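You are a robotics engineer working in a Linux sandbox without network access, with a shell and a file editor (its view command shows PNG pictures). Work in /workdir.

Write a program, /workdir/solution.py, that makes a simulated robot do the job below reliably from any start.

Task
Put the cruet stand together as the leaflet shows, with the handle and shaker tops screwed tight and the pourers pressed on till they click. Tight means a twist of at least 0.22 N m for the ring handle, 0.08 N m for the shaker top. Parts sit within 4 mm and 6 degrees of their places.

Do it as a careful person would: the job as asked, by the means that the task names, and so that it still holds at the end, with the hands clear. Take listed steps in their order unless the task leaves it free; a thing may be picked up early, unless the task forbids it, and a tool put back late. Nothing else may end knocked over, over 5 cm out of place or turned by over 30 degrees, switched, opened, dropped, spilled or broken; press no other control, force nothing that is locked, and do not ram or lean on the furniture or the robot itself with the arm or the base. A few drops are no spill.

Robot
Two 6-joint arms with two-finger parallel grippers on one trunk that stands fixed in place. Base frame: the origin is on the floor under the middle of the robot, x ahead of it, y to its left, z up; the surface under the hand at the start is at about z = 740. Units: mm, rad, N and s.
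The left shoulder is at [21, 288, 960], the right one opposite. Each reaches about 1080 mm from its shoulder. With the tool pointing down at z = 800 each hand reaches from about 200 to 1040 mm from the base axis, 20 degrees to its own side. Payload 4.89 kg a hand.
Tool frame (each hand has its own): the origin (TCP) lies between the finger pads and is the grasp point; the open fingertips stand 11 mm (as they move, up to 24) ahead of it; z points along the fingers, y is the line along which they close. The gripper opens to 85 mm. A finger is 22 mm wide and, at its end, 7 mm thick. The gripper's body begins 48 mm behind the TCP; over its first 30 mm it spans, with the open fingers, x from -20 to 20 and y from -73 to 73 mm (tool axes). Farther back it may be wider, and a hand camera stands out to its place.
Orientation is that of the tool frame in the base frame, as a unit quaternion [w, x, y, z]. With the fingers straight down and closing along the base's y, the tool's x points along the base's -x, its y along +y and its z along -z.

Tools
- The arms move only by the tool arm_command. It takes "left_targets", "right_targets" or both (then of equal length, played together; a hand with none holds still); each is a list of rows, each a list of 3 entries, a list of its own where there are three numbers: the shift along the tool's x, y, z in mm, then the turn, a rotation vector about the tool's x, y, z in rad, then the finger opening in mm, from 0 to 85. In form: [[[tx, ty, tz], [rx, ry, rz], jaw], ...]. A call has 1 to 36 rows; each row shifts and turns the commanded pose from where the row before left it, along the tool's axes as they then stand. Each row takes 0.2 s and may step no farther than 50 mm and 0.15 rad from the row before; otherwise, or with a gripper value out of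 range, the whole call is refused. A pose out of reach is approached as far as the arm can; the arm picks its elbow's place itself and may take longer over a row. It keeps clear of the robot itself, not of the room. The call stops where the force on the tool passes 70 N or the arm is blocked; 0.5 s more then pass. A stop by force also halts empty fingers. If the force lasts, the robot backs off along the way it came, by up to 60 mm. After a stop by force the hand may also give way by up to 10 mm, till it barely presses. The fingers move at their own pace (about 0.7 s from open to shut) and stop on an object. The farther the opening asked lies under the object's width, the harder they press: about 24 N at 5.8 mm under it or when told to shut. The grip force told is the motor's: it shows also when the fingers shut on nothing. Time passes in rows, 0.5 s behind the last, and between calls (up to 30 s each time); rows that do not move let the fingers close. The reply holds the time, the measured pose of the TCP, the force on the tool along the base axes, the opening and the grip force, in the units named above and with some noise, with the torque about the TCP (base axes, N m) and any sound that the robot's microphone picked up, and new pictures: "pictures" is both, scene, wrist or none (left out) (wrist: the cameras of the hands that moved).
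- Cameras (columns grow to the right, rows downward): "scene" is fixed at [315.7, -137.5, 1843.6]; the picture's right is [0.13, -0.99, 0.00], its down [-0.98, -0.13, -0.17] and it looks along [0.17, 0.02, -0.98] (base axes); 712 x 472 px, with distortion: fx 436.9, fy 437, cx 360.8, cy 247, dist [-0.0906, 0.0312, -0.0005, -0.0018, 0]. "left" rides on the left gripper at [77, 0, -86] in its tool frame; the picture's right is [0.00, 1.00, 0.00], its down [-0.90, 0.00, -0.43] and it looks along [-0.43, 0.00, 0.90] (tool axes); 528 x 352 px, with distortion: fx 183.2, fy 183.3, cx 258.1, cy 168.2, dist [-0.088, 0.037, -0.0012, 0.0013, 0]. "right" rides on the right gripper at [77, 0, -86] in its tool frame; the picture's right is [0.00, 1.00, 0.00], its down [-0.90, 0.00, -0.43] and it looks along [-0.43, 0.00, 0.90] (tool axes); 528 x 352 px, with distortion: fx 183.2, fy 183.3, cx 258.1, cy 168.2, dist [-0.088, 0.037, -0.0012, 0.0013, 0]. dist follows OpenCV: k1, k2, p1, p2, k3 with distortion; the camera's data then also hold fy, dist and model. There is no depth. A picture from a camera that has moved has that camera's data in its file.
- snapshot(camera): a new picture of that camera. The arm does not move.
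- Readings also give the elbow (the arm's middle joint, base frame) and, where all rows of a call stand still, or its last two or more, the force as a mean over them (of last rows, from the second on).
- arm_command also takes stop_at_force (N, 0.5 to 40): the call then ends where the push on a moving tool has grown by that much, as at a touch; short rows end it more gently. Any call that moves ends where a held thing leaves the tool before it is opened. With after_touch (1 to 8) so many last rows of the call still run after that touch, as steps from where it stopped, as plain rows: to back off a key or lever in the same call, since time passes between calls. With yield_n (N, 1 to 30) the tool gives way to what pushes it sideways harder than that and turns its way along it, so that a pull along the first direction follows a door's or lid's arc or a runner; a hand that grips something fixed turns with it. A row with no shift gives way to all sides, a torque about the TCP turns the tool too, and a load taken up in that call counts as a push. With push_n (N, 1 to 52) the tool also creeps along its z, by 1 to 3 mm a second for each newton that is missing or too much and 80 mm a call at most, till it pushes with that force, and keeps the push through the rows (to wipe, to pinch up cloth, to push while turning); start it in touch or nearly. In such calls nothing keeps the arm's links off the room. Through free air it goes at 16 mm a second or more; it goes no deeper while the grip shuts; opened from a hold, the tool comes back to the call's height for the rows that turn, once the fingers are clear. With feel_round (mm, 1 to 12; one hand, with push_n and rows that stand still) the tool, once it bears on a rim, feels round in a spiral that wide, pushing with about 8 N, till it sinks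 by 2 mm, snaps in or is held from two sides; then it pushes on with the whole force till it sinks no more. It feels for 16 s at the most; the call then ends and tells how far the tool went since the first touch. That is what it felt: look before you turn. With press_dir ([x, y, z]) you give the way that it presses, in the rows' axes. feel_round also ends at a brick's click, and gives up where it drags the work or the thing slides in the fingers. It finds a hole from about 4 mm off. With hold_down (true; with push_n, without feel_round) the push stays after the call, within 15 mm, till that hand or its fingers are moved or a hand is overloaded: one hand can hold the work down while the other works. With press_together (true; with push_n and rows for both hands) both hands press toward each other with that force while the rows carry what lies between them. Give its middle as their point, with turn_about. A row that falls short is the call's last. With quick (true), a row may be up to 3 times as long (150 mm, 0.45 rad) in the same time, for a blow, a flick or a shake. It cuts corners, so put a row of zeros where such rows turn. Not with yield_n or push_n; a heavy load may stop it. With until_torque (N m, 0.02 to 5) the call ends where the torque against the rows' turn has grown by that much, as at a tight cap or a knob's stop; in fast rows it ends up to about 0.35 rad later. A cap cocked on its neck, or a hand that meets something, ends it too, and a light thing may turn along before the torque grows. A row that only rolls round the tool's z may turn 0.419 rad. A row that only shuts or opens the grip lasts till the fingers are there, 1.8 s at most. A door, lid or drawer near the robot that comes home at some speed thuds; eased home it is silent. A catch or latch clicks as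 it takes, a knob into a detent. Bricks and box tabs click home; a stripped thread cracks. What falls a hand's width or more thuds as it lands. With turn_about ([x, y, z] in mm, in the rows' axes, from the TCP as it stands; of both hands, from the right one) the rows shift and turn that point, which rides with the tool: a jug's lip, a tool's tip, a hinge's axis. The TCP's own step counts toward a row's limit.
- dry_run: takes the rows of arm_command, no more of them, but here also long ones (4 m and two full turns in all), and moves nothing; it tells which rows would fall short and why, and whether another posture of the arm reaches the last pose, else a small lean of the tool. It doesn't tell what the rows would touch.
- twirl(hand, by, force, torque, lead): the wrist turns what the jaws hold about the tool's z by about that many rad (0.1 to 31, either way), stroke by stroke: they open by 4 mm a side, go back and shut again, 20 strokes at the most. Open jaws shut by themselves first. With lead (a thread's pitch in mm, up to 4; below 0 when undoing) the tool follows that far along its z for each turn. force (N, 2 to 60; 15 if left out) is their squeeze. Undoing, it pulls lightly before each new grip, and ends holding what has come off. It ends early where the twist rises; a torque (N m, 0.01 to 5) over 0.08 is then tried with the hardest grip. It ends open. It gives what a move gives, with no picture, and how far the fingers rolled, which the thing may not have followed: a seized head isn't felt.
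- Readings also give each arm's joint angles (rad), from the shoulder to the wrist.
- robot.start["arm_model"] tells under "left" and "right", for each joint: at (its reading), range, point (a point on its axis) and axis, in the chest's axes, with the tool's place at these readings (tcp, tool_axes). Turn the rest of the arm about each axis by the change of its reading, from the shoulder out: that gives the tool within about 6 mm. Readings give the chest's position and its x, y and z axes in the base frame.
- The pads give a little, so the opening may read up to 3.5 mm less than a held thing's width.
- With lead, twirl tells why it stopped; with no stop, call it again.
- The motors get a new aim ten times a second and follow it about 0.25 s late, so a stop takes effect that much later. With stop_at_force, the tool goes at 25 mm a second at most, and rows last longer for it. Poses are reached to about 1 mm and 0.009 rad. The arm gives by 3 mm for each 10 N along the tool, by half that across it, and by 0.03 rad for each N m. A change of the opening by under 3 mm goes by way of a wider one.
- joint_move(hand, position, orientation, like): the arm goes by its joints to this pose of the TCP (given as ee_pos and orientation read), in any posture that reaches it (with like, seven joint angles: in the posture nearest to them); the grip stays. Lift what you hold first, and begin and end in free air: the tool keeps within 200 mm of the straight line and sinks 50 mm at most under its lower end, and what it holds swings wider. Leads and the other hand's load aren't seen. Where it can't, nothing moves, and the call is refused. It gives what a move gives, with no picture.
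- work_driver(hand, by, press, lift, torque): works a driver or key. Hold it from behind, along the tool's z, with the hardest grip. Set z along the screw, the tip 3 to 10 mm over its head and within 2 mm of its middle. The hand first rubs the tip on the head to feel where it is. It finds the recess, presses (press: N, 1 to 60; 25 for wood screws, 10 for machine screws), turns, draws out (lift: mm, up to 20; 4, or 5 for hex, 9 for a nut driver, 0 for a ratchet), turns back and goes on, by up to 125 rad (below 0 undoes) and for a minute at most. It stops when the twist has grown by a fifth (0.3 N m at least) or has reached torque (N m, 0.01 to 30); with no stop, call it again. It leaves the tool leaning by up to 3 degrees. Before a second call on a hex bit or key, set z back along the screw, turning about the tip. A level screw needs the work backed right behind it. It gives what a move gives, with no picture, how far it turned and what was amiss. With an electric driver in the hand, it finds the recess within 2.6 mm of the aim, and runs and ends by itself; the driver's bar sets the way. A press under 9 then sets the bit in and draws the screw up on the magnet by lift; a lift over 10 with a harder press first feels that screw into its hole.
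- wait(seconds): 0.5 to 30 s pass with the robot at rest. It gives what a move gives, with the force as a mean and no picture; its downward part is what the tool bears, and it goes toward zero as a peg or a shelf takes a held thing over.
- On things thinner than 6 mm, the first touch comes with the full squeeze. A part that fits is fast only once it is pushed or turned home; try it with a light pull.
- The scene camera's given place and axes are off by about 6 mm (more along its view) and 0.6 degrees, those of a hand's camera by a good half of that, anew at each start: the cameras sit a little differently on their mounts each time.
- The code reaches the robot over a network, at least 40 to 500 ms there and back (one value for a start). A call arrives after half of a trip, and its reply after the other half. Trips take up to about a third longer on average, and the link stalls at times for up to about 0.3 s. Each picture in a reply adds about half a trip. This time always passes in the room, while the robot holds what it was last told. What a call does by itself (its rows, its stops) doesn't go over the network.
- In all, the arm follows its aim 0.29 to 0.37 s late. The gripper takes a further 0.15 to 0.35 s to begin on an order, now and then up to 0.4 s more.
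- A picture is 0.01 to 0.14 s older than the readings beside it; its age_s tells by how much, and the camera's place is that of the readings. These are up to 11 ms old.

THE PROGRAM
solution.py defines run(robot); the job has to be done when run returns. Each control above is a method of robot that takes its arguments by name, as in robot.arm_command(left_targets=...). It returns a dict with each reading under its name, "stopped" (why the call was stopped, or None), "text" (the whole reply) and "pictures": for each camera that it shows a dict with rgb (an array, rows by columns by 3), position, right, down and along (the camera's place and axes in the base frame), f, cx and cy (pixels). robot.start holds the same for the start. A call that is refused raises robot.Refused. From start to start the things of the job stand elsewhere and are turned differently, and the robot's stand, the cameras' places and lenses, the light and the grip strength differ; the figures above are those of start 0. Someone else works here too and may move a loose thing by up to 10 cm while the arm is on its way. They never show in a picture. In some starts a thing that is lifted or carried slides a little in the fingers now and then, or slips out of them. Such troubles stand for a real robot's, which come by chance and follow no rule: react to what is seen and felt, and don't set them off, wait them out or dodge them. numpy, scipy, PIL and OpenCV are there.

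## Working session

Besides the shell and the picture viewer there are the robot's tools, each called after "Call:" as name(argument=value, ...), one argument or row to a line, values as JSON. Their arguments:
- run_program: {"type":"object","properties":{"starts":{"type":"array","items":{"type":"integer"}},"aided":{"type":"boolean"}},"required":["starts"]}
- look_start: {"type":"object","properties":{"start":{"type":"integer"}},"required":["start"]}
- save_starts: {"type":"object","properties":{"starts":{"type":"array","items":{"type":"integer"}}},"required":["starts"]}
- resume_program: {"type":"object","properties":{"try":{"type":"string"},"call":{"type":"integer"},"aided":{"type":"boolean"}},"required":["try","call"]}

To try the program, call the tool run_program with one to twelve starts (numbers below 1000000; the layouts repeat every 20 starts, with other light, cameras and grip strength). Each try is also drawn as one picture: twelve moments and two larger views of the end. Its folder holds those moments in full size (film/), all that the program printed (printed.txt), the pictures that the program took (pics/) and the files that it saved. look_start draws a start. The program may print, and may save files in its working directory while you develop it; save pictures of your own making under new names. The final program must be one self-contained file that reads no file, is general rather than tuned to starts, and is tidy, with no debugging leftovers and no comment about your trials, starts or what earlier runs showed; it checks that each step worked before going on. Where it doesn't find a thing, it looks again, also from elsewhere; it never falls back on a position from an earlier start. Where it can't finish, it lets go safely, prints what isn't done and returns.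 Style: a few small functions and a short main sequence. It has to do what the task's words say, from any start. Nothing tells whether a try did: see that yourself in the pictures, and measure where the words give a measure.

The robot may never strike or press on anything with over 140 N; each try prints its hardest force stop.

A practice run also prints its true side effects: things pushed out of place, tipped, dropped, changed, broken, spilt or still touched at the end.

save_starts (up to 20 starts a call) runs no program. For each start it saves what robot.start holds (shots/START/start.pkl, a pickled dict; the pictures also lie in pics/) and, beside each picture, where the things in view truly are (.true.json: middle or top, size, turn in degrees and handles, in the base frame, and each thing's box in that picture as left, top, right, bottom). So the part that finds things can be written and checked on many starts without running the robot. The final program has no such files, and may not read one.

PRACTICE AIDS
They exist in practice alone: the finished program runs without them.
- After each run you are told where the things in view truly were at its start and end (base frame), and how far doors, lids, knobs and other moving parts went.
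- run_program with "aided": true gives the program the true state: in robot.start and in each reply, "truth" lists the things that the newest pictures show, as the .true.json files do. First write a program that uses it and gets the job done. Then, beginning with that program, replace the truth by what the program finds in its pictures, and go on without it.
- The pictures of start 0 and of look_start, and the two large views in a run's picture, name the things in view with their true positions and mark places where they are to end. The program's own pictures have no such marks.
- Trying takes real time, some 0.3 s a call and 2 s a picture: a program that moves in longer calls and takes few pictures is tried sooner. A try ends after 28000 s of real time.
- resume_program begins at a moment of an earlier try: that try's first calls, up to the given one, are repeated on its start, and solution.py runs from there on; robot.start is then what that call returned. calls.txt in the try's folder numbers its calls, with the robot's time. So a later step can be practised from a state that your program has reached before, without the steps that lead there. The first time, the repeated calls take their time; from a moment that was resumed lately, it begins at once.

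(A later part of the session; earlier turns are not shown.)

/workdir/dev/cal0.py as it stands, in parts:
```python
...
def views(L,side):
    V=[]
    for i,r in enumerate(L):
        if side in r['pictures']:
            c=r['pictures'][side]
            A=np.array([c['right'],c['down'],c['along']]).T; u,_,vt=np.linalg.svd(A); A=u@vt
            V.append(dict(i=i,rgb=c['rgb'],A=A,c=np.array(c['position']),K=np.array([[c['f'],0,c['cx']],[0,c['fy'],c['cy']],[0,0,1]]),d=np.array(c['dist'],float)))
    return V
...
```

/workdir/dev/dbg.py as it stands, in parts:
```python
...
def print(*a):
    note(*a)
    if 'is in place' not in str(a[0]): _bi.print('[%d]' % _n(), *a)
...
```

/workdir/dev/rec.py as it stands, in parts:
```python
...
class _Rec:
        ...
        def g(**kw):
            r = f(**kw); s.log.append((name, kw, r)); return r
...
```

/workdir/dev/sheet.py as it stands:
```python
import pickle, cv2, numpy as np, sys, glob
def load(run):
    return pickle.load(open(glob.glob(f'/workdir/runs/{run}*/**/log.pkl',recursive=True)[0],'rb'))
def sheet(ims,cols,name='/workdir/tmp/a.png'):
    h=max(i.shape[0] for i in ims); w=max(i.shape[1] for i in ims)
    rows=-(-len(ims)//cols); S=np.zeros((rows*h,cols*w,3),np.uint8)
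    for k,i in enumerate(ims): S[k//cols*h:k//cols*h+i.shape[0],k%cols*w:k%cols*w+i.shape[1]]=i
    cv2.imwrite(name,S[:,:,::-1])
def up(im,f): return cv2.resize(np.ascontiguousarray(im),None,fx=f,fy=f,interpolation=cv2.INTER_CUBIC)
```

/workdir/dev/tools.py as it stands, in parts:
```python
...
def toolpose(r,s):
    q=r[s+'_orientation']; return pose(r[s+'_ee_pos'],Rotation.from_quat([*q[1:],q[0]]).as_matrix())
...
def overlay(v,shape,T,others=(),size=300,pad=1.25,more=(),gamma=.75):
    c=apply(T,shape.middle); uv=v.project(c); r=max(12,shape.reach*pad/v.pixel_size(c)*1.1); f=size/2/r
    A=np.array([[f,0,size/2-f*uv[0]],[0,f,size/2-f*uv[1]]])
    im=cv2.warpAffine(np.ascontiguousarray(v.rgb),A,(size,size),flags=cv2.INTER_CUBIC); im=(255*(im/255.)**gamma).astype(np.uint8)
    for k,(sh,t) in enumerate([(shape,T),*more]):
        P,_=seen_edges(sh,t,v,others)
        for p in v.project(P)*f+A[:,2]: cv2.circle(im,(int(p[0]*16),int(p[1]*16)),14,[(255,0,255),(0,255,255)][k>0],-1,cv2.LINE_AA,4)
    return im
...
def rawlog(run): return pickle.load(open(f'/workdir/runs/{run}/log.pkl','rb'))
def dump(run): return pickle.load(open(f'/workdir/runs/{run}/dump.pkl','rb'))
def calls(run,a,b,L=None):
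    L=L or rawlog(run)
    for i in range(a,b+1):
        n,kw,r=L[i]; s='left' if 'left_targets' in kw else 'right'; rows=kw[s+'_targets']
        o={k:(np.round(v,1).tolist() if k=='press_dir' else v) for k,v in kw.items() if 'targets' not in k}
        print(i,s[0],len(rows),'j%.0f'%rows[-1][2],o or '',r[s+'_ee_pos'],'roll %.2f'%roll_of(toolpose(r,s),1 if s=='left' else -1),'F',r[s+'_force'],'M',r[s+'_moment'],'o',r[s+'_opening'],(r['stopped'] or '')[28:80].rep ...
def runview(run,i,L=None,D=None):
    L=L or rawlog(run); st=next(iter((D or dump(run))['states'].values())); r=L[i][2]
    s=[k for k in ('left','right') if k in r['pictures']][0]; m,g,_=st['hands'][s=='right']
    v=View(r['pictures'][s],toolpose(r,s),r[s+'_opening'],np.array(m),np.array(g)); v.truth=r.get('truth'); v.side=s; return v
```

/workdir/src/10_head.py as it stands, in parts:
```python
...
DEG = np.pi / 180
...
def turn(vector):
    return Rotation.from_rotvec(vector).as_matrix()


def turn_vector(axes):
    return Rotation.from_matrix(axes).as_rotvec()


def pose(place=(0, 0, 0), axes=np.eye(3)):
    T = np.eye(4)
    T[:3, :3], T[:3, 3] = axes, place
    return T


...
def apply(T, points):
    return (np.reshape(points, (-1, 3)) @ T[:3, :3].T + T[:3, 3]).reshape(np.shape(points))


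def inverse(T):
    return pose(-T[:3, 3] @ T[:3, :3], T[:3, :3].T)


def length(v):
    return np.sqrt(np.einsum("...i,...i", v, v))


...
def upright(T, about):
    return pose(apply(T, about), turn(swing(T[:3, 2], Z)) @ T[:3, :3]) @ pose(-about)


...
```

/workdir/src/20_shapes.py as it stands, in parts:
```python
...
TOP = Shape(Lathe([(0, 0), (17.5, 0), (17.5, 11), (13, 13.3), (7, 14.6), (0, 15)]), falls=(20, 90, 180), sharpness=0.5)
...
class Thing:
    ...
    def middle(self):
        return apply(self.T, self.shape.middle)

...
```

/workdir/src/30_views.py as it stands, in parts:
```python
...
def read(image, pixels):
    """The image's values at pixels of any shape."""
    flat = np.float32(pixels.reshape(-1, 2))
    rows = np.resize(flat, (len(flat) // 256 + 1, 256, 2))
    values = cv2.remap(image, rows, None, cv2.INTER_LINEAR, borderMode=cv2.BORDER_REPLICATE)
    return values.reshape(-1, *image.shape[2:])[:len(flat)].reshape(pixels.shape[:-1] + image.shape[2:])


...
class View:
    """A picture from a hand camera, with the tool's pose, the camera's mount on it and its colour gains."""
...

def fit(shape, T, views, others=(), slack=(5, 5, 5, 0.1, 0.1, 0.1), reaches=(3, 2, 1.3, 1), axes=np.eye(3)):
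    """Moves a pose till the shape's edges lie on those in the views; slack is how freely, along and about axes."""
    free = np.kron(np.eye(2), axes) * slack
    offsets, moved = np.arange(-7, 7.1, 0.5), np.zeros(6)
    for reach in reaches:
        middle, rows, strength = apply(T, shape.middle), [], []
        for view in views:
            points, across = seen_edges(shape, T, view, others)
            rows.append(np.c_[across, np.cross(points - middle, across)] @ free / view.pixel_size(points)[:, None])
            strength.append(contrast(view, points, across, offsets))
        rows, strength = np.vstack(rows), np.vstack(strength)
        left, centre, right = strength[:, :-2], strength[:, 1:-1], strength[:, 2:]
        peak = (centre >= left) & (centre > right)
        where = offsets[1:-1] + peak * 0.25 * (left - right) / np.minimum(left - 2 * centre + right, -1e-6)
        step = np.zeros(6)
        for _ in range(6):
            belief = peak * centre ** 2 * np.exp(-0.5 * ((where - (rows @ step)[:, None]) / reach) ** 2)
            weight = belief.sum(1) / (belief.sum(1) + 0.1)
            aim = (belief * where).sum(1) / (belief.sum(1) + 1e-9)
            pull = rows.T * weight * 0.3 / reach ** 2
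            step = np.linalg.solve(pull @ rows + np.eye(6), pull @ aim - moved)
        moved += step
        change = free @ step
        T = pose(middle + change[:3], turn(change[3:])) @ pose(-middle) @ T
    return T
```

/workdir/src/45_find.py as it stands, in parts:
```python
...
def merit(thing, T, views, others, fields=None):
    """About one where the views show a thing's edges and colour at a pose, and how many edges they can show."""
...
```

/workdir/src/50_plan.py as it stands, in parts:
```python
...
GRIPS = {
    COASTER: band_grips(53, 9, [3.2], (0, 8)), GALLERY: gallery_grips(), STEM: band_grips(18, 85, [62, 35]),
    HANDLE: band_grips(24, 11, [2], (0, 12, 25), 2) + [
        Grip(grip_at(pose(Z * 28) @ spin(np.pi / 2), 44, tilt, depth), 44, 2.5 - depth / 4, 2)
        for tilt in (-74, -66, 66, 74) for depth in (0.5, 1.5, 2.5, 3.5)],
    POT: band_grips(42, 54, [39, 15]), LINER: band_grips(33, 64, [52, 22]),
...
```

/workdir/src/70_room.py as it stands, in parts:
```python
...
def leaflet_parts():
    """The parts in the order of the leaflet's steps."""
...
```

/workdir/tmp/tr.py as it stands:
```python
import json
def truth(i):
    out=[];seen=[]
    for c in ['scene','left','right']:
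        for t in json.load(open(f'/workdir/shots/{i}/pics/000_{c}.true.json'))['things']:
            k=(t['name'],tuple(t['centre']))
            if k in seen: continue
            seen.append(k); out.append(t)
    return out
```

View /workdir/tmp/a.png

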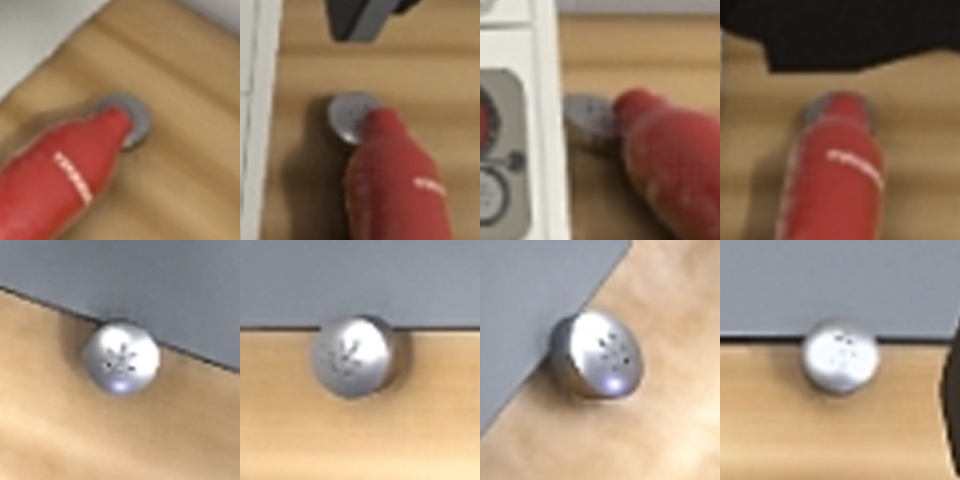

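```bash
cd /workdir; cat > tmp/d5.py <<'E'
exec(open('/workdir/dev/tools.py').read())
run='018_start2'; L=rawlog(run); D=dump(run)
calls(run,209,216,L); calls(run,257,288,L); calls(run,344,362,L)
for n in (512,546,583,669):
    st=D['states'][n]; print(n,[np.array(st['T'][k])[:3,3] for k in (0,5,11,12)])
for i in (546,551,572,579,583,600,650,665):
    for k in range(i,0,-1):
        if L[k][2].get('pictures'): break
    print(i,[(t['name'][:8],t['centre'],t['tilt']) for t in L[i][2]['truth'] if t['name'] in ('white salt shaker','shaker top')])
E
python3 tmp/d5.py | sed 's/ roll / r/; s/, /,/g' | cut -c1-190
```

```text
209 l 1 j0  [610.2,49.2,925.2] r-2.60 F [0.3,-0.3,-0.5] M [-0.02,-0.02,0.01] o 23.9 
210 l 1 j0  [609.6,49.6,925.7] r-2.61 F [-0.5,1.1,-0.7] M [-0.02,0.01,0.01] o 23.9 
211 l 1 j0  [610.1,50.6,926.4] r-2.60 F [0.1,-0.1,-0.4] M [0.04,0.01,0.01] o 23.9 
212 l 1 j0  [610.9,49.5,924.9] r-2.59 F [0.7,0.5,-0.2] M [-0.01,0.0,0.01] o 23.9 
213 l 10 j0 {'stop_at_force': 6} [610.2,47.9,919.0] r-2.61 F [-0.7,-0.3,0.1] M [-0.01,-0.07,0.02] o 23.9 : the force on the tool changed by as much as was as
214 l 6 j0 {'stop_at_force': 10} [610.4,48.6,918.8] r-2.61 F [-0.1,0.5,0.9] M [0.0,0.01,0.0] o 23.9 : the force on the tool changed by as much as was as
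215 l 2 j0 {'push_n': 8,'feel_round': 4,'press_dir': [0.0,0.0,1.0]} [609.7,51.1,912.8] r-2.60 F [0.9,0.1,1.0] M [0.02,-0.05,0.01] o 23.9 : it sank and bears again,or is held from two sides
216 l 1 j0  [609.7,51.0,912.8] r-2.60 F [0.6,-0.9,-0.1] M [-0.03,-0.01,-0.02] o 23.9 
257 l 11 j0 {'stop_at_force': 6} [610.8,50.1,912.4] r-2.60 F [-0.6,0.2,0.4] M [0.01,0.01,0.01] o 23.9 ): the force on the tool changed by as much as was a
258 l 23 j0 {'push_n': 5} [610.9,50.0,911.7] r0.55 F [-1.9,0.4,4.1] M [0.03,0.02,0.05] o 23.9 
259 l 1 j33  [610.9,50.0,911.8] r0.55 F [0.5,-0.9,-0.4] M [0.0,0.02,-0.01] o 32.9 
260 l 1 j33  [610.9,50.0,911.8] r0.55 F [0.0,1.1,0.0] M [-0.02,-0.01,0.01] o 32.9 
261 l 7 j33  [610.2,49.9,983.7] r0.55 F [0.3,0.3,-0.1] M [0.0,-0.03,0.04] o 32.9 
262 l 1 j58  [610.2,49.8,983.7] r0.55 F [0.4,-0.2,-0.2] M [-0.02,0.01,0.03] o 58.2 
263 l 1 j58  [610.2,49.9,983.7] r0.55 F [0.1,1.3,0.4] M [0.02,0.01,0.0] o 58.2 
264 l 6 j58  [612.5,51.1,966.3] r0.55 F [-0.5,-0.2,-0.2] M [0.01,0.02,0.02] o 58.2 
265 l 1 j58  [609.8,49.6,965.1] r0.55 F [-0.3,0.2,-0.4] M [0.03,0.02,0.0] o 58.2 
266 l 1 j58  [610.8,49.6,966.2] r0.54 F [-0.7,-0.2,-0.2] M [-0.01,-0.03,0.01] o 58.2 
267 l 1 j58  [610.9,49.6,966.2] r0.55 F [0.4,0.5,1.3] M [0.0,0.03,0.02] o 58.2 
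268 l 9 j58 {'stop_at_force': 8} [611.4,50.6,930.7] r0.55 F [-0.2,0.6,-0.6] M [0.01,0.01,-0.01] o 58.2 
269 l 1 j58  [611.4,50.5,932.0] r0.55 F [-0.5,0.3,-0.2] M [0.02,-0.03,0.01] o 58.2 
270 l 1 j58  [610.3,50.2,930.9] r0.55 F [0.3,-0.6,-1.3] M [0.0,-0.01,0.01] o 58.2 
271 l 1 j58  [610.5,50.4,930.7] r0.54 F [0.4,0.3,0.7] M [0.03,-0.02,-0.01] o 58.2 
272 l 1 j58  [611.8,50.9,930.4] r0.55 F [0.8,0.6,0.0] M [0.03,-0.01,-0.02] o 58.2 
273 l 1 j58  [610.8,49.0,931.7] r0.55 F [-0.5,0.0,0.6] M [0.02,-0.03,-0.03] o 58.2 
274 l 1 j0  [611.3,49.3,931.3] r0.54 F [2.7,1.9,0.5] M [0.02,0.03,0.06] o 5.4 
275 l 2 j0  [611.3,49.3,931.3] r0.54 F [2.9,1.6,0.8] M [0.01,0.04,0.02] o 5.4 
276 l 15 j0 {'until_torque': 0.12,'push_n': 4} [610.4,49.7,931.1] r2.00 F [-0.5,0.9,4.3] M [0.02,0.04,-0.01] o 5.7 
277 l 1 j58  [610.3,49.7,931.1] r2.00 F [0.7,0.7,-0.1] M [0.0,0.05,0.01] o 59.2 
278 l 1 j58  [610.3,49.7,931.1] r2.00 F [-0.4,0.0,-0.2] M [-0.01,-0.03,0.02] o 59.2 
279 l 23 j58  [610.3,48.4,929.7] r-1.15 F [-0.2,0.4,-0.2] M [0.03,0.02,0.04] o 59.2 
280 l 1 j58  [611.4,50.1,931.0] r-1.14 F [0.1,-0.1,-0.5] M [0.03,0.03,0.02] o 59.2 
281 l 1 j58  [610.2,50.8,931.6] r-1.14 F [-0.1,0.1,0.0] M [-0.03,0.0,0.02] o 59.2 
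282 l 1 j58  [610.5,50.5,930.9] r-1.15 F [1.0,-0.7,-0.7] M [0.0,-0.03,-0.02] o 59.2 
283 l 1 j58  [611.3,50.1,930.8] r-1.14 F [0.2,0.6,0.5] M [-0.01,0.01,-0.04] o 59.2 
284 l 1 j0  [611.0,50.3,930.7] r-1.14 F [-1.9,1.5,-0.9] M [0.01,0.0,0.01] o 5.3 
285 l 2 j0  [611.0,50.3,930.7] r-1.14 F [-0.2,0.8,0.5] M [-0.02,0.01,0.02] o 5.3 
286 l 32 j0 {'until_torque': 0.12,'push_n': 4} [611.0,50.1,930.3] r2.00 F [-3.9,2.4,3.8] M [0.26,-0.15,0.05] o 5.3 
287 l 1 j58  [610.8,49.9,930.2] r2.00 F [-0.1,-0.2,0.7] M [-0.01,-0.01,-0.02] o 58.4 
288 l 1 j58  [610.8,49.9,930.2] r2.00 F [-0.2,-0.1,-0.4] M [0.0,0.03,0.02] o 58.4 
344 l 1 j0  [612.2,48.1,932.8] r-1.14 F [5.0,-5.1,1.4] M [0.04,-0.02,-0.06] o 6.0 
345 l 2 j0  [612.2,48.1,932.8] r-1.14 F [4.3,-5.3,1.3] M [-0.06,0.02,-0.01] o 6.0 
346 l 32 j0 {'until_torque': 0.12} [614.1,53.1,932.0] r0.47 F [3.3,-0.8,0.6] M [0.04,-0.01,-0.11] o 6.0 ): the torque grew by the amount asked; the commande
347 l 1 j0  [613.9,53.1,932.1] r0.49 F [3.3,1.0,-0.7] M [0.0,-0.02,0.12] o 6.0 
348 l 1 j0  [614.2,53.2,932.0] r0.53 F [3.4,1.7,-1.2] M [0.02,0.03,0.13] o 6.0 
349 l 1 j0  [613.7,53.2,932.3] r0.56 F [3.7,0.5,-1.9] M [-0.08,-0.07,0.13] o 6.0 
350 l 1 j0  [613.9,53.3,932.2] r0.60 F [2.7,-0.3,-0.7] M [-0.04,-0.06,0.16] o 6.0 
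351 l 1 j0  [614.0,53.4,932.2] r0.64 F [3.2,1.3,0.3] M [0.02,0.01,0.12] o 6.0 
352 l 1 j0  [613.9,53.5,932.3] r0.67 F [3.3,1.1,-2.0] M [-0.02,-0.07,0.15] o 6.0 
353 l 1 j0  [613.8,53.6,932.3] r0.71 F [4.0,-0.2,-0.6] M [-0.01,-0.04,0.21] o 6.0 
354 l 1 j0  [614.5,53.6,932.1] r0.74 F [3.1,1.7,0.0] M [0.03,0.05,0.19] o 6.0 
355 l 1 j0  [614.3,53.8,932.1] r0.78 F [3.7,1.4,-0.2] M [0.02,0.01,0.22] o 6.0 
356 l 1 j0  [613.9,53.8,932.3] r0.81 F [3.3,1.5,-1.3] M [-0.02,-0.03,0.24] o 6.0 
357 l 1 j0  [614.1,53.9,932.3] r0.85 F [4.4,0.1,-1.4] M [0.06,-0.03,0.16] o 6.0 
358 l 1 j0  [614.6,53.8,932.1] r0.88 F [4.6,3.8,0.3] M [-0.04,0.02,0.3] o 6.0 
359 l 1 j0  [613.5,53.6,932.6] r0.91 F [3.9,3.1,-0.1] M [-0.01,0.03,0.34] o 6.0 
360 l 1 j0  [614.0,53.3,932.5] r0.95 F [4.6,2.9,-0.3] M [-0.07,0.01,0.31] o 6.0 
361 l 1 j30  [615.0,53.9,931.8] r0.95 F [0.0,-0.2,-0.1] M [0.01,-0.01,0.0] o 29.8 
362 l 5 j30  [611.0,52.6,984.0] r0.95 F [0.1,-0.3,0.1] M [0.03,0.02,0.04] o 29.8 
512 [array([594.04, 49.73,740.  ]),array([593.97, 49.77,787.95]),array([568.33,115.72,760.  ]),array([ 387.16,-127.16, 740.  ])]
546 [array([594.  , 49.78,740.  ]),array([593.79, 49.79,787.95]),array([568.08,115.67,760.  ]),array([567.8 ,-15.57,760.  ])]
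583 [array([594.44, 49.49,740.  ]),array([593.81, 49.73,787.95]),array([571.34,115.85,760.  ]),array([568.17,-15.42,760.  ])]
669 [array([594.2 , 49.55,740.  ]),array([593.57, 49.79,787.95]),array([571.29,115.98,760.  ]),array([567.84,-15.84,760.  ])]
546 [('white sa',[568.0,116.0,795.0],0),('shaker t',[888.0,-279.0,747.0],0)]
551 [('white sa',[568.0,116.0,795.0],0),('shaker t',[888.0,-279.0,747.0],0)]
572 [('white sa',[568.0,116.0,795.0],0),('shaker t',[570.0,117.0,851.0],1)]
579 [('white sa',[568.0,114.0,795.0],0),('shaker t',[568.0,114.0,834.0],0)]
583 [('white sa',[568.0,115.0,795.0],0),('shaker t',[568.0,115.0,833.0],0)]
600 [('white sa',[567.0,115.0,795.0],0),('shaker t',[567.0,115.0,832.0],0)]
650 [('white sa',[567.0,115.0,795.0],0),('shaker t',[567.0,115.0,830.0],0)]
665 [('white sa',[567.0,116.0,795.0],0),('shaker t',[567.0,116.0,830.0],0)]
```

```bash
cd /workdir; cat > tmp/d6.py <<'E'
exec(open('/workdir/dev/tools.py').read())
ims=[]
for run,ns in (('018_start0',(64,93)),('018_start2',(66,534,572,690,500,890))):
    L=rawlog(run); D=dump(run)
    for n,name,T in D['fits']:
        if name.startswith('held') and n in ns:
            sh=[p for p in leaflet_parts() if p.name==name[5:]][0].shape; v=runview(run,n,L,D)
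            ims.append(overlay(v,sh,T,size=300,pad=1.2))
sheet(ims,4)
E
python3 tmp/d6.py
```

```text
(no output)
```

View /workdir/tmp/a.png

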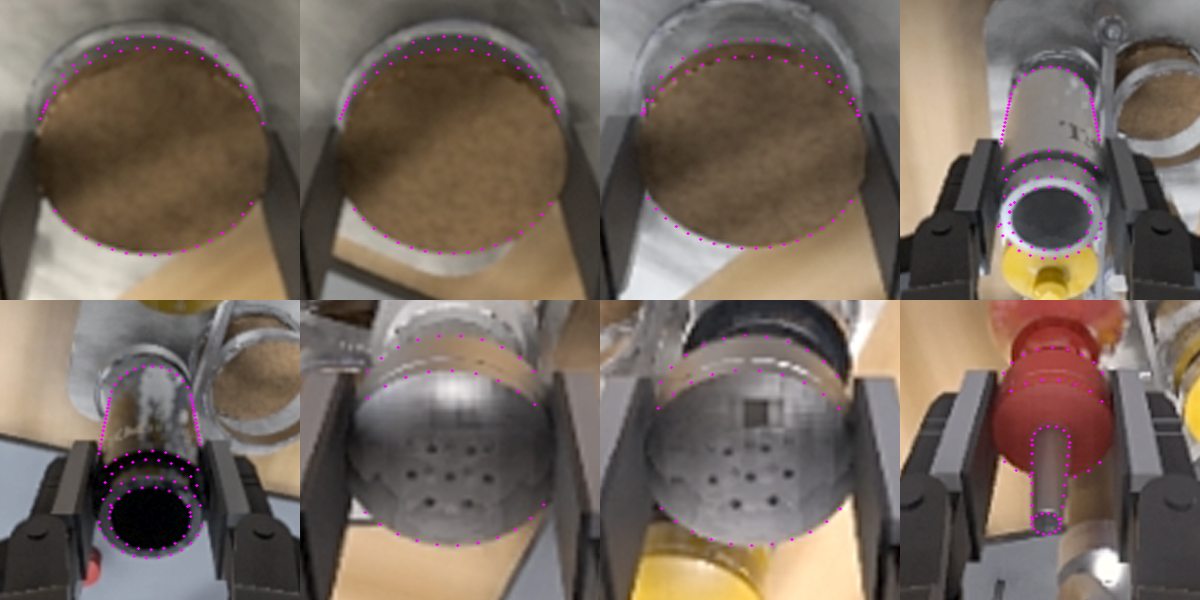

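```bash
cd /workdir; cat > tmp/d7.py <<'E'
exec(open('/workdir/dev/tools.py').read())
run='018_start2'; L=rawlog(run); D=dump(run)
for i in (565,566,570,572,685,690):
    r=L[i][2]; T=toolpose(r,'right'); print(i,T[:3,3],T[:3,2],[(t['centre'],t['tilt']) for t in r['truth'] if t['name']=='shaker top'])
print(GRIPS[TOP][3].T, [g.T[2,2] for g in GRIPS[TOP]])
run='018_start0'; L=rawlog(run); D=dump(run)
for i in range(109,128):
    r=L[i][2]; print(i,[(t['centre'],t['yaw'],t['tilt']) for t in r['truth'] if 'gallery' in t['name']], r['left_finger_force'],[l for l in r['text'].splitlines() if 'heard' in l])
E
python3 tmp/d7.py | cut -c1-200;  cut -c1-1200 runs/018_start14/debug.txt | head -1; grep -n "gallery" runs/018_start0/debug.txt | cut -c1-220 | tail -4
```

```text
565 [ 887.7 -278.8  765. ] [-0.01  0.   -1.  ] [([888.0, -279.0, 747.0], 0)]
566 [ 887.7 -278.8  765. ] [-0.01  0.   -1.  ] [([888.0, -279.0, 747.0], 0)]
570 [570.  116.5 931.5] [-0. -0. -1.] [([571.0, 117.0, 917.0], 0)]
572 [569.5 116.5 865.8] [ 0.  0. -1.] [([570.0, 117.0, 851.0], 1)]
685 [ 711.9 -271.7  773.3] [-0. -0. -1.] [([567.0, 116.0, 830.0], 0)]
690 [569.5 -14.6 864.8] [-0. -0. -1.] [([567.0, 116.0, 830.0], 0)]
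[[ -0.5    0.     0.87 -16.42]
 [  0.     1.     0.     0.  ]
 [ -0.87   0.    -0.5   23.01]
 [  0.     0.     0.     1.  ]] [np.float64(-0.30901699437494745), np.float64(-0.30901699437494745), np.float64(-0.5000000000000002), np.float64(-0.5000000000000002), np.float64(-0.7071067811865475), 
109 [([603.0, 288.0, 754.0], 177.0, 0)] 0.0 []
110 [([603.0, 288.0, 754.0], 177.0, 0)] 0.0 []
111 [([603.0, 288.0, 754.0], 177.0, 0)] 0.1 []
112 [([603.0, 288.0, 754.0], 177.0, 0)] 0.1 []
113 [([603.0, 288.0, 754.0], 177.0, 0)] 0.1 []
114 [([603.0, 288.0, 754.0], 177.0, 0)] 0.1 []
115 [([603.0, 288.0, 754.0], 177.0, 0)] 0.1 []
116 [([603.0, 288.0, 754.0], 176.0, 0)] 24.1 []
117 [([603.0, 288.0, 754.0], 176.0, 0)] 23.6 []
118 [([602.0, 288.0, 754.0], 176.0, 0)] 17.3 []
119 [([602.0, 288.0, 754.0], 176.0, 0)] 18.0 []
120 [([602.0, 288.0, 754.0], 176.0, 0)] 0.0 []
121 [([602.0, 288.0, 754.0], 176.0, 0)] 0.1 []
122 [([602.0, 288.0, 754.0], 176.0, 0)] 0.0 []
123 [([602.0, 288.0, 754.0], 176.0, 0)] 0.1 []
124 [([602.0, 288.0, 754.0], 176.0, 0)] 0.1 []
125 [([602.0, 288.0, 754.0], 176.0, 0)] 0.0 []
126 [([602.0, 288.0, 754.0], 176.0, 0)] 0.0 []
127 [([602.0, 288.0, 754.0], 176.0, 0)] 0.1 []
[41 80s]   find True [('base', ([647.0, 191.0, 816.0], 0)), ('board', ([635.0, 455.0, 744.0], 0)), ('board', ([666.0, -50.0, 744.0], 0)), ('left coaster', ([481.0, 276.0, 744.0], 0)), ('right coaster', ([1024.0, -215.0, 752.0], 39)), ('gallery', ([588.0, 522.0, 754.0], 0)), ('stem', ([737.0, 377.0, 792.0], 0)), ('ring handle', ([757.0, 320.0, 768.0], 0)), ('pot', ([781.0, -82.0, 776.0], 0)), ('liner', ([927.0, -86.0, 772.0], 0)), ('lid', ([437.0, 64.0, 754.0], 0)), ('salt shaker', ([620.0, -114.0, 784.0], 0)), ('pepper shaker', ([762.0, 231.0, 775.0], 0)), ('salt top', ([754.0, 123.0, 747.0], 0)), ('pepper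 top', ([668.0, 18.0, 756.0], 0)), ('green cruet', ([450.0, -31.0, 791.0], 0)), ('red cruet', ([713.0, -236.0, 791.0], 0)), ('green pourer', ([703.0, -196.0, 751.0], 104)), ('red pourer', ([548.0, 151.0, 760.0], 0))]
22:[105 257s] -- gallery 
23:[105 257s] pick gallery [603.9, 288.2, 757.1] lean 3 left tilt 0 w34/50 cost 1.2
24:[109 270s]   confirm gallery True [602.9, 287.8, 754.0] lean 0.0 merit [[1.12, 862.0], [1.21, 794.0]] err [-0.1, -0.2, 0.0] (ring gallery)
26:[127 304s]   find True [('gallery', ([602.0, 288.0, 759.0], 3))]
```

```bash
cd /workdir; cat > tmp/d8.py <<'E'
exec(open('/workdir/dev/tools.py').read())
P={p.name:p for p in leaflet_parts()}
cases=[]
for run in ('018_start2','018_start0','018_start14'):
    L=rawlog(run); D=dump(run)
    for n,name,T in D['fits']:
        if not name.startswith('held'): continue
        p=P[name[5:]]; m=max(k for k in range(n) if L[k][2]['pictures'])
        if n-m>3: continue
        vs=[runview(run,k,L,D) for k in (m,n)]
        c=apply(T,p.shape.middle); t=min(L[n][2]['truth'],key=lambda t:length(np.array(t['centre'])-c))
        if length(t['centre']-c)>8: continue
        R=upright(T,p.shape.middle)[:3,:3] if t['tilt']<2 else T[:3,:3]
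        true=inverse(vs[1].tool)@pose(t['centre']-R@p.shape.middle,R)
        cases.append((name[5:],true,[(v.picture,v.opening,inverse(v.tool)@v.T,next(iter(D['states'].values()))['hands'][v.side=='right'][1]) for v in vs]))
pickle.dump(cases,open('tmp/held.pkl','wb')); print(len(cases))
E
python3 tmp/d8.py; cat > tmp/d9.py <<'E'
exec(open('/workdir/dev/tools.py').read())
P={p.name:p for p in leaflet_parts()}
for name,true,vv in pickle.load(open('tmp/held.pkl','rb')):
    p=P[name]; vs=[View(a,np.eye(4),o,m,np.array(g)) for a,o,m,g in vv]; out=''
    for d in (np.eye(4),pose(Z*4),pose(X*3),pose(Z*15,turn(Y*.14))@pose(-Z*15)):
        B=d@true
        T=fit(p.shape,B,vs,(),(3,.3,4,.005,.1,.005),(5,3,2,1.3,1))
        g=[merit(p,T,[v],())[0]-merit(p,B,[v],())[0] for v in vs]
        e=apply(T,p.shape.middle)-apply(true,p.shape.middle)
        out+=' | %4.1f %4.1f %4.1f g%5.2f%5.2f'%(e[0],e[2],turn_vector(T[:3,:3]@true[:3,:3].T)[1]/DEG,*g)
    print('%-13s %.2f'%(name,merit(p,true,vs,())[0]),out)
E
python3 tmp/d9.py
```

```text
19
left coaster  0.56  | -1.0  3.3 -8.4 g 0.13 0.07 | -1.3  3.9 -9.1 g 0.39 0.25 | -0.8  3.1 -8.2 g 0.45 0.29 | -1.6  1.5  0.3 g 0.31 0.22
right coaster 0.71  | -0.8  3.7 -8.2 g 0.06 0.07 | -0.8  3.9 -8.4 g 0.34 0.20 | -0.4  3.1 -7.5 g 0.30 0.22 | -0.8  0.8  2.2 g 0.27 0.16
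gallery       1.12  |  0.1 -0.8 -0.0 g 0.05 0.06 |  0.1 -0.8 -0.0 g 0.49 0.49 |  0.1 -0.8 -0.0 g 0.51 0.51 |  0.1 -0.8 -0.0 g 0.47 0.47
stem          0.69  | -1.0  1.9  0.4 g 0.02 0.03 | -1.7  3.0  0.7 g 0.31 0.33 | -0.6  1.2  0.2 g 0.34 0.40 | -0.4  1.1  0.4 g 0.43 0.51
ring handle   1.17  | -0.6  1.6 -0.4 g 0.04 0.05 | -1.0  2.0 -0.0 g 0.52 0.44 |  5.0 -2.5 -7.9 g 0.14 0.10 | -1.5  2.3  1.0 g 0.24 0.17
ring handle   1.06  | -0.9  1.5 -0.8 g 0.18 0.20 | -1.1  1.8 -0.7 g 0.55 0.52 |  2.0 -0.4 -5.0 g 0.25 0.23 | -1.8  2.2  0.6 g 0.28 0.28
pot           1.09  | -0.8  0.7 -0.0 g 0.08 0.03 | -0.9  0.9 -0.0 g 0.45 0.39 | -0.7  0.6  0.0 g 0.47 0.56 | -0.7  0.7  0.0 g 0.41 0.56
liner         1.02  | -2.7  3.6 -0.2 g 0.11 0.14 | -3.1  4.3  0.3 g 0.43 0.44 | -2.6  3.4 -0.1 g 0.58 0.59 |  1.6  0.4  6.5 g 0.08 0.07
lid           0.72  | -0.5  0.6  0.5 g 0.01 0.05 | -0.6  0.8  0.5 g 0.40 0.36 | -0.3  0.4  0.5 g 0.50 0.55 | -0.4  0.6  1.5 g 0.25 0.23
salt shaker   1.02  | -1.8  2.5  0.4 g 0.12 0.08 | -2.0  2.7  0.5 g 0.50 0.47 | -1.7  2.3  0.4 g 0.53 0.48 | -0.2  1.9  2.5 g 0.47 0.34
pepper shaker 0.84  | -1.9  3.3  0.2 g 0.07 0.07 | -2.1  3.6  0.3 g 0.28 0.26 | -1.8  3.2  0.2 g 0.25 0.17 | -1.8  3.2  0.3 g 0.50 0.35
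salt top      0.77  | -0.4 -1.0  0.9 g 0.29 0.27 | -0.6 -0.7  0.4 g 1.03 0.91 | -0.1 -1.4  1.2 g 1.06 0.99 | -0.2 -1.3  1.4 g 0.48 0.52
green cruet   0.71  | -0.3 -0.3 -0.6 g 0.33 0.21 | -0.4 -0.2 -0.5 g 0.61 0.44 | -0.2 -0.4 -0.6 g 0.70 0.56 | -1.2  2.0  5.6 g 0.19 0.24
red cruet     0.51  | -0.6 -0.5 -0.4 g 0.13 0.14 | -0.4 -0.7 -0.7 g 0.26 0.17 | -0.5 -0.7 -0.4 g 0.54 0.31 |  0.5 -3.1 -0.7 g 0.54 0.39
green pourer  0.77  | -1.2  0.9  0.7 g 0.13 0.08 | -1.5  1.2  0.9 g 0.59 0.54 | -0.8  0.4  0.4 g 0.56 0.50 | -1.5  1.2  1.3 g 0.34 0.28
red pourer    0.77  | -0.1 -1.0  0.4 g 0.12 0.05 | -0.9 -0.0  0.9 g 0.64 0.40 |  1.0 -2.1 -0.1 g 0.66 0.33 | -0.9 -0.0  1.1 g 0.44 0.18
left coaster  0.55  | -1.2  4.3 -8.8 g 0.06 0.07 | -1.4  4.6 -9.3 g 0.18 0.22 | -1.1  4.1 -8.5 g 0.30 0.23 | -0.9  1.2  1.6 g 0.20 0.17
right coaster 0.34  |  1.3  2.4 -5.3 g 0.09 0.27 |  1.2  2.7 -5.7 g 0.04 0.12 |  1.4  2.4 -5.3 g 0.12 0.08 | -0.5  1.9  1.7 g 0.11 0.11
left coaster  0.51  |  1.2  2.1 -5.7 g 0.09 0.03 |  0.8  2.6 -6.4 g 0.28 0.17 |  4.3 -2.4 -0.9 g 0.04 0.04 | -0.7  1.6  1.5 g 0.14 0.11
```

```bash
cd /workdir; python3 - <<'E'
def sub(f,a,b):
    s=open(f).read(); assert s.count(a)==1,(f,a,s.count(a)); open(f,'w').write(s.replace(a,b))
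f='src/30_views.py'
sub(f,'''reaches=(3, 2, 1.3, 1), axes=np.eye(3)):
    """Moves a pose till the shape's edges lie on those in the views; slack is how freely, along and about axes."""
    free = np.kron(np.eye(2), axes) * slack
''','''reaches=(3, 2, 1.3, 1), frame=None):
    """Moves a pose till the shape's edges lie on those in the views. The slack tells how freely it may move along
    and turn about the axes of a frame; without one, those of the room at the shape's middle."""
    free = np.kron(np.eye(2), np.eye(3) if frame is None else frame[:3, :3]) * slack
''')
sub(f,"middle, rows, strength = apply(T, shape.middle), [], []","middle, rows, strength = apply(T, shape.middle) if frame is None else frame[:3, 3], [], []")
E
cat > tmp/d9.py <<'E'
exec(open('/workdir/dev/tools.py').read())
P={p.name:p for p in leaflet_parts()}
for name,true,vv in pickle.load(open('tmp/held.pkl','rb')):
    p=P[name]; vs=[View(a,np.eye(4),o,m,np.array(g)) for a,o,m,g in vv]; out=''
    up=true[:3,2]; F=pose(Z*14,np.c_[np.cross(Y,up),Y,up])
    for d in (np.eye(4),pose(up*4),pose(-up*6),pose(Z*14,turn(Y*.14))@pose(-Z*14)):
        B=d@true
        T=fit(p.shape,B,vs,(),(.15,.3,4,.002,.05,.002),(5,3,2,1.3,1),F)
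        g=min([merit(p,T,[v],())[0]-merit(p,B,[v],())[0] for v in vs])
        e=apply(T,p.shape.middle)-apply(true,p.shape.middle)
        out+=' | %4.1f %4.1f %4.1f g%5.2f'%(e[0],e[2],turn_vector(T[:3,:3]@true[:3,:3].T)[1]/DEG,g)
    print('%-13s %.2f'%(name,merit(p,true,vs,())[0]),out)
E
python3 tmp/d9.py
```

```text
left coaster  0.56  |  0.1 -1.0  2.0 g 0.00 |  0.1 -1.1  2.1 g 0.14 | -0.1 -0.6  1.4 g 0.21 |  0.3 -1.7  4.2 g 0.17
right coaster 0.71  |  0.2 -0.8  3.0 g 0.04 |  0.2 -0.8  3.1 g 0.18 | -1.1  4.0 -7.4 g 0.29 |  0.4 -1.0  4.1 g 0.17
gallery       1.12  |  0.1 -0.7 -0.2 g 0.06 |  0.1 -0.8 -0.2 g 0.42 |  0.1 -0.7 -0.2 g 0.50 |  0.1 -0.7 -0.2 g 0.47
stem          0.69  | -0.1  0.3 -0.2 g-0.00 | -0.1  0.2 -0.1 g 0.13 | -0.1  0.4 -0.2 g 0.24 |  0.2  0.4  0.3 g 0.40
ring handle   1.17  |  0.1  0.8 -0.6 g-0.02 |  0.2  0.7 -0.7 g 0.35 |  0.1  1.0 -0.6 g 0.48 | -0.8  1.3  2.0 g 0.17
ring handle   1.06  |  0.4  0.3 -1.4 g 0.10 |  0.4  0.2 -1.5 g 0.38 |  0.3  0.5 -1.3 g 0.47 | -0.6  0.8  1.5 g 0.21
pot           1.09  | -0.2 -0.2 -0.1 g 0.01 | -0.2 -0.2 -0.1 g 0.49 | -0.2 -0.2 -0.2 g 0.61 | -0.0 -0.3  0.1 g 0.41
liner         1.02  | -0.9  0.0 -1.6 g 0.02 | -0.9 -0.1 -1.5 g 0.20 | -0.9  0.2 -1.6 g 0.55 |  3.0 -1.7  6.0 g 0.03
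lid           0.72  | -0.1 -0.2 -0.1 g 0.01 | -0.1 -0.1  0.0 g 0.47 | -0.1 -0.1 -0.1 g 0.37 |  0.4 -0.6  1.6 g 0.22
salt shaker   1.02  | -0.1 -0.1  0.1 g 0.02 | -0.2 -0.0  0.0 g 0.42 | -0.0 -0.1  0.1 g 0.42 |  0.7  1.4  3.3 g 0.30
pepper shaker 0.84  | -0.2  1.0 -0.3 g-0.01 | -0.2  0.9 -0.3 g 0.35 | -0.2  1.1 -0.3 g 0.26 |  0.7  2.1  3.0 g 0.29
salt top      0.77  | -0.0 -1.5  1.0 g 0.28 | -0.0 -1.5  1.0 g 0.62 | -0.1 -1.4  1.0 g 0.84 |  0.1 -1.7  2.5 g 0.47
green cruet   0.71  |  0.1 -0.7 -0.7 g 0.18 |  0.1 -0.7 -0.7 g 0.39 | -0.3  0.8 -1.1 g 0.37 | -0.4  2.1  6.6 g 0.18
red cruet     0.51  |  0.1 -1.1 -0.5 g 0.09 |  0.1 -1.2 -0.5 g 0.06 |  0.0 -0.7 -1.6 g 0.10 |  0.6 -3.1 -0.6 g 0.37
green pourer  0.77  | -0.0 -0.4  0.0 g 0.04 | -0.0 -0.4 -0.1 g 0.45 | -0.1 -0.3  0.1 g 0.56 | -0.3 -0.1  1.4 g 0.28
red pourer    0.77  | -0.0 -1.0  0.3 g 0.04 | -0.0 -1.0  0.3 g 0.26 | -0.2 -0.8  0.5 g 0.48 | -0.2 -0.7  1.5 g 0.17
left coaster  0.55  | -1.1  4.0 -7.0 g 0.08 |  0.3 -0.6  2.3 g 0.15 | -1.4  4.5 -7.4 g 0.26 |  0.4 -0.8  3.5 g 0.16
right coaster 0.34  |  0.2  0.9  2.1 g 0.20 |  0.2  0.9  2.2 g 0.28 |  0.1  1.3  1.7 g 0.11 |  0.2  1.0  2.9 g 0.09
left coaster  0.51  |  0.2  0.3  2.2 g 0.04 |  0.2  0.2  2.2 g-0.00 |  0.0  0.5  2.0 g 0.19 |  0.2  0.2  3.2 g 0.10
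```

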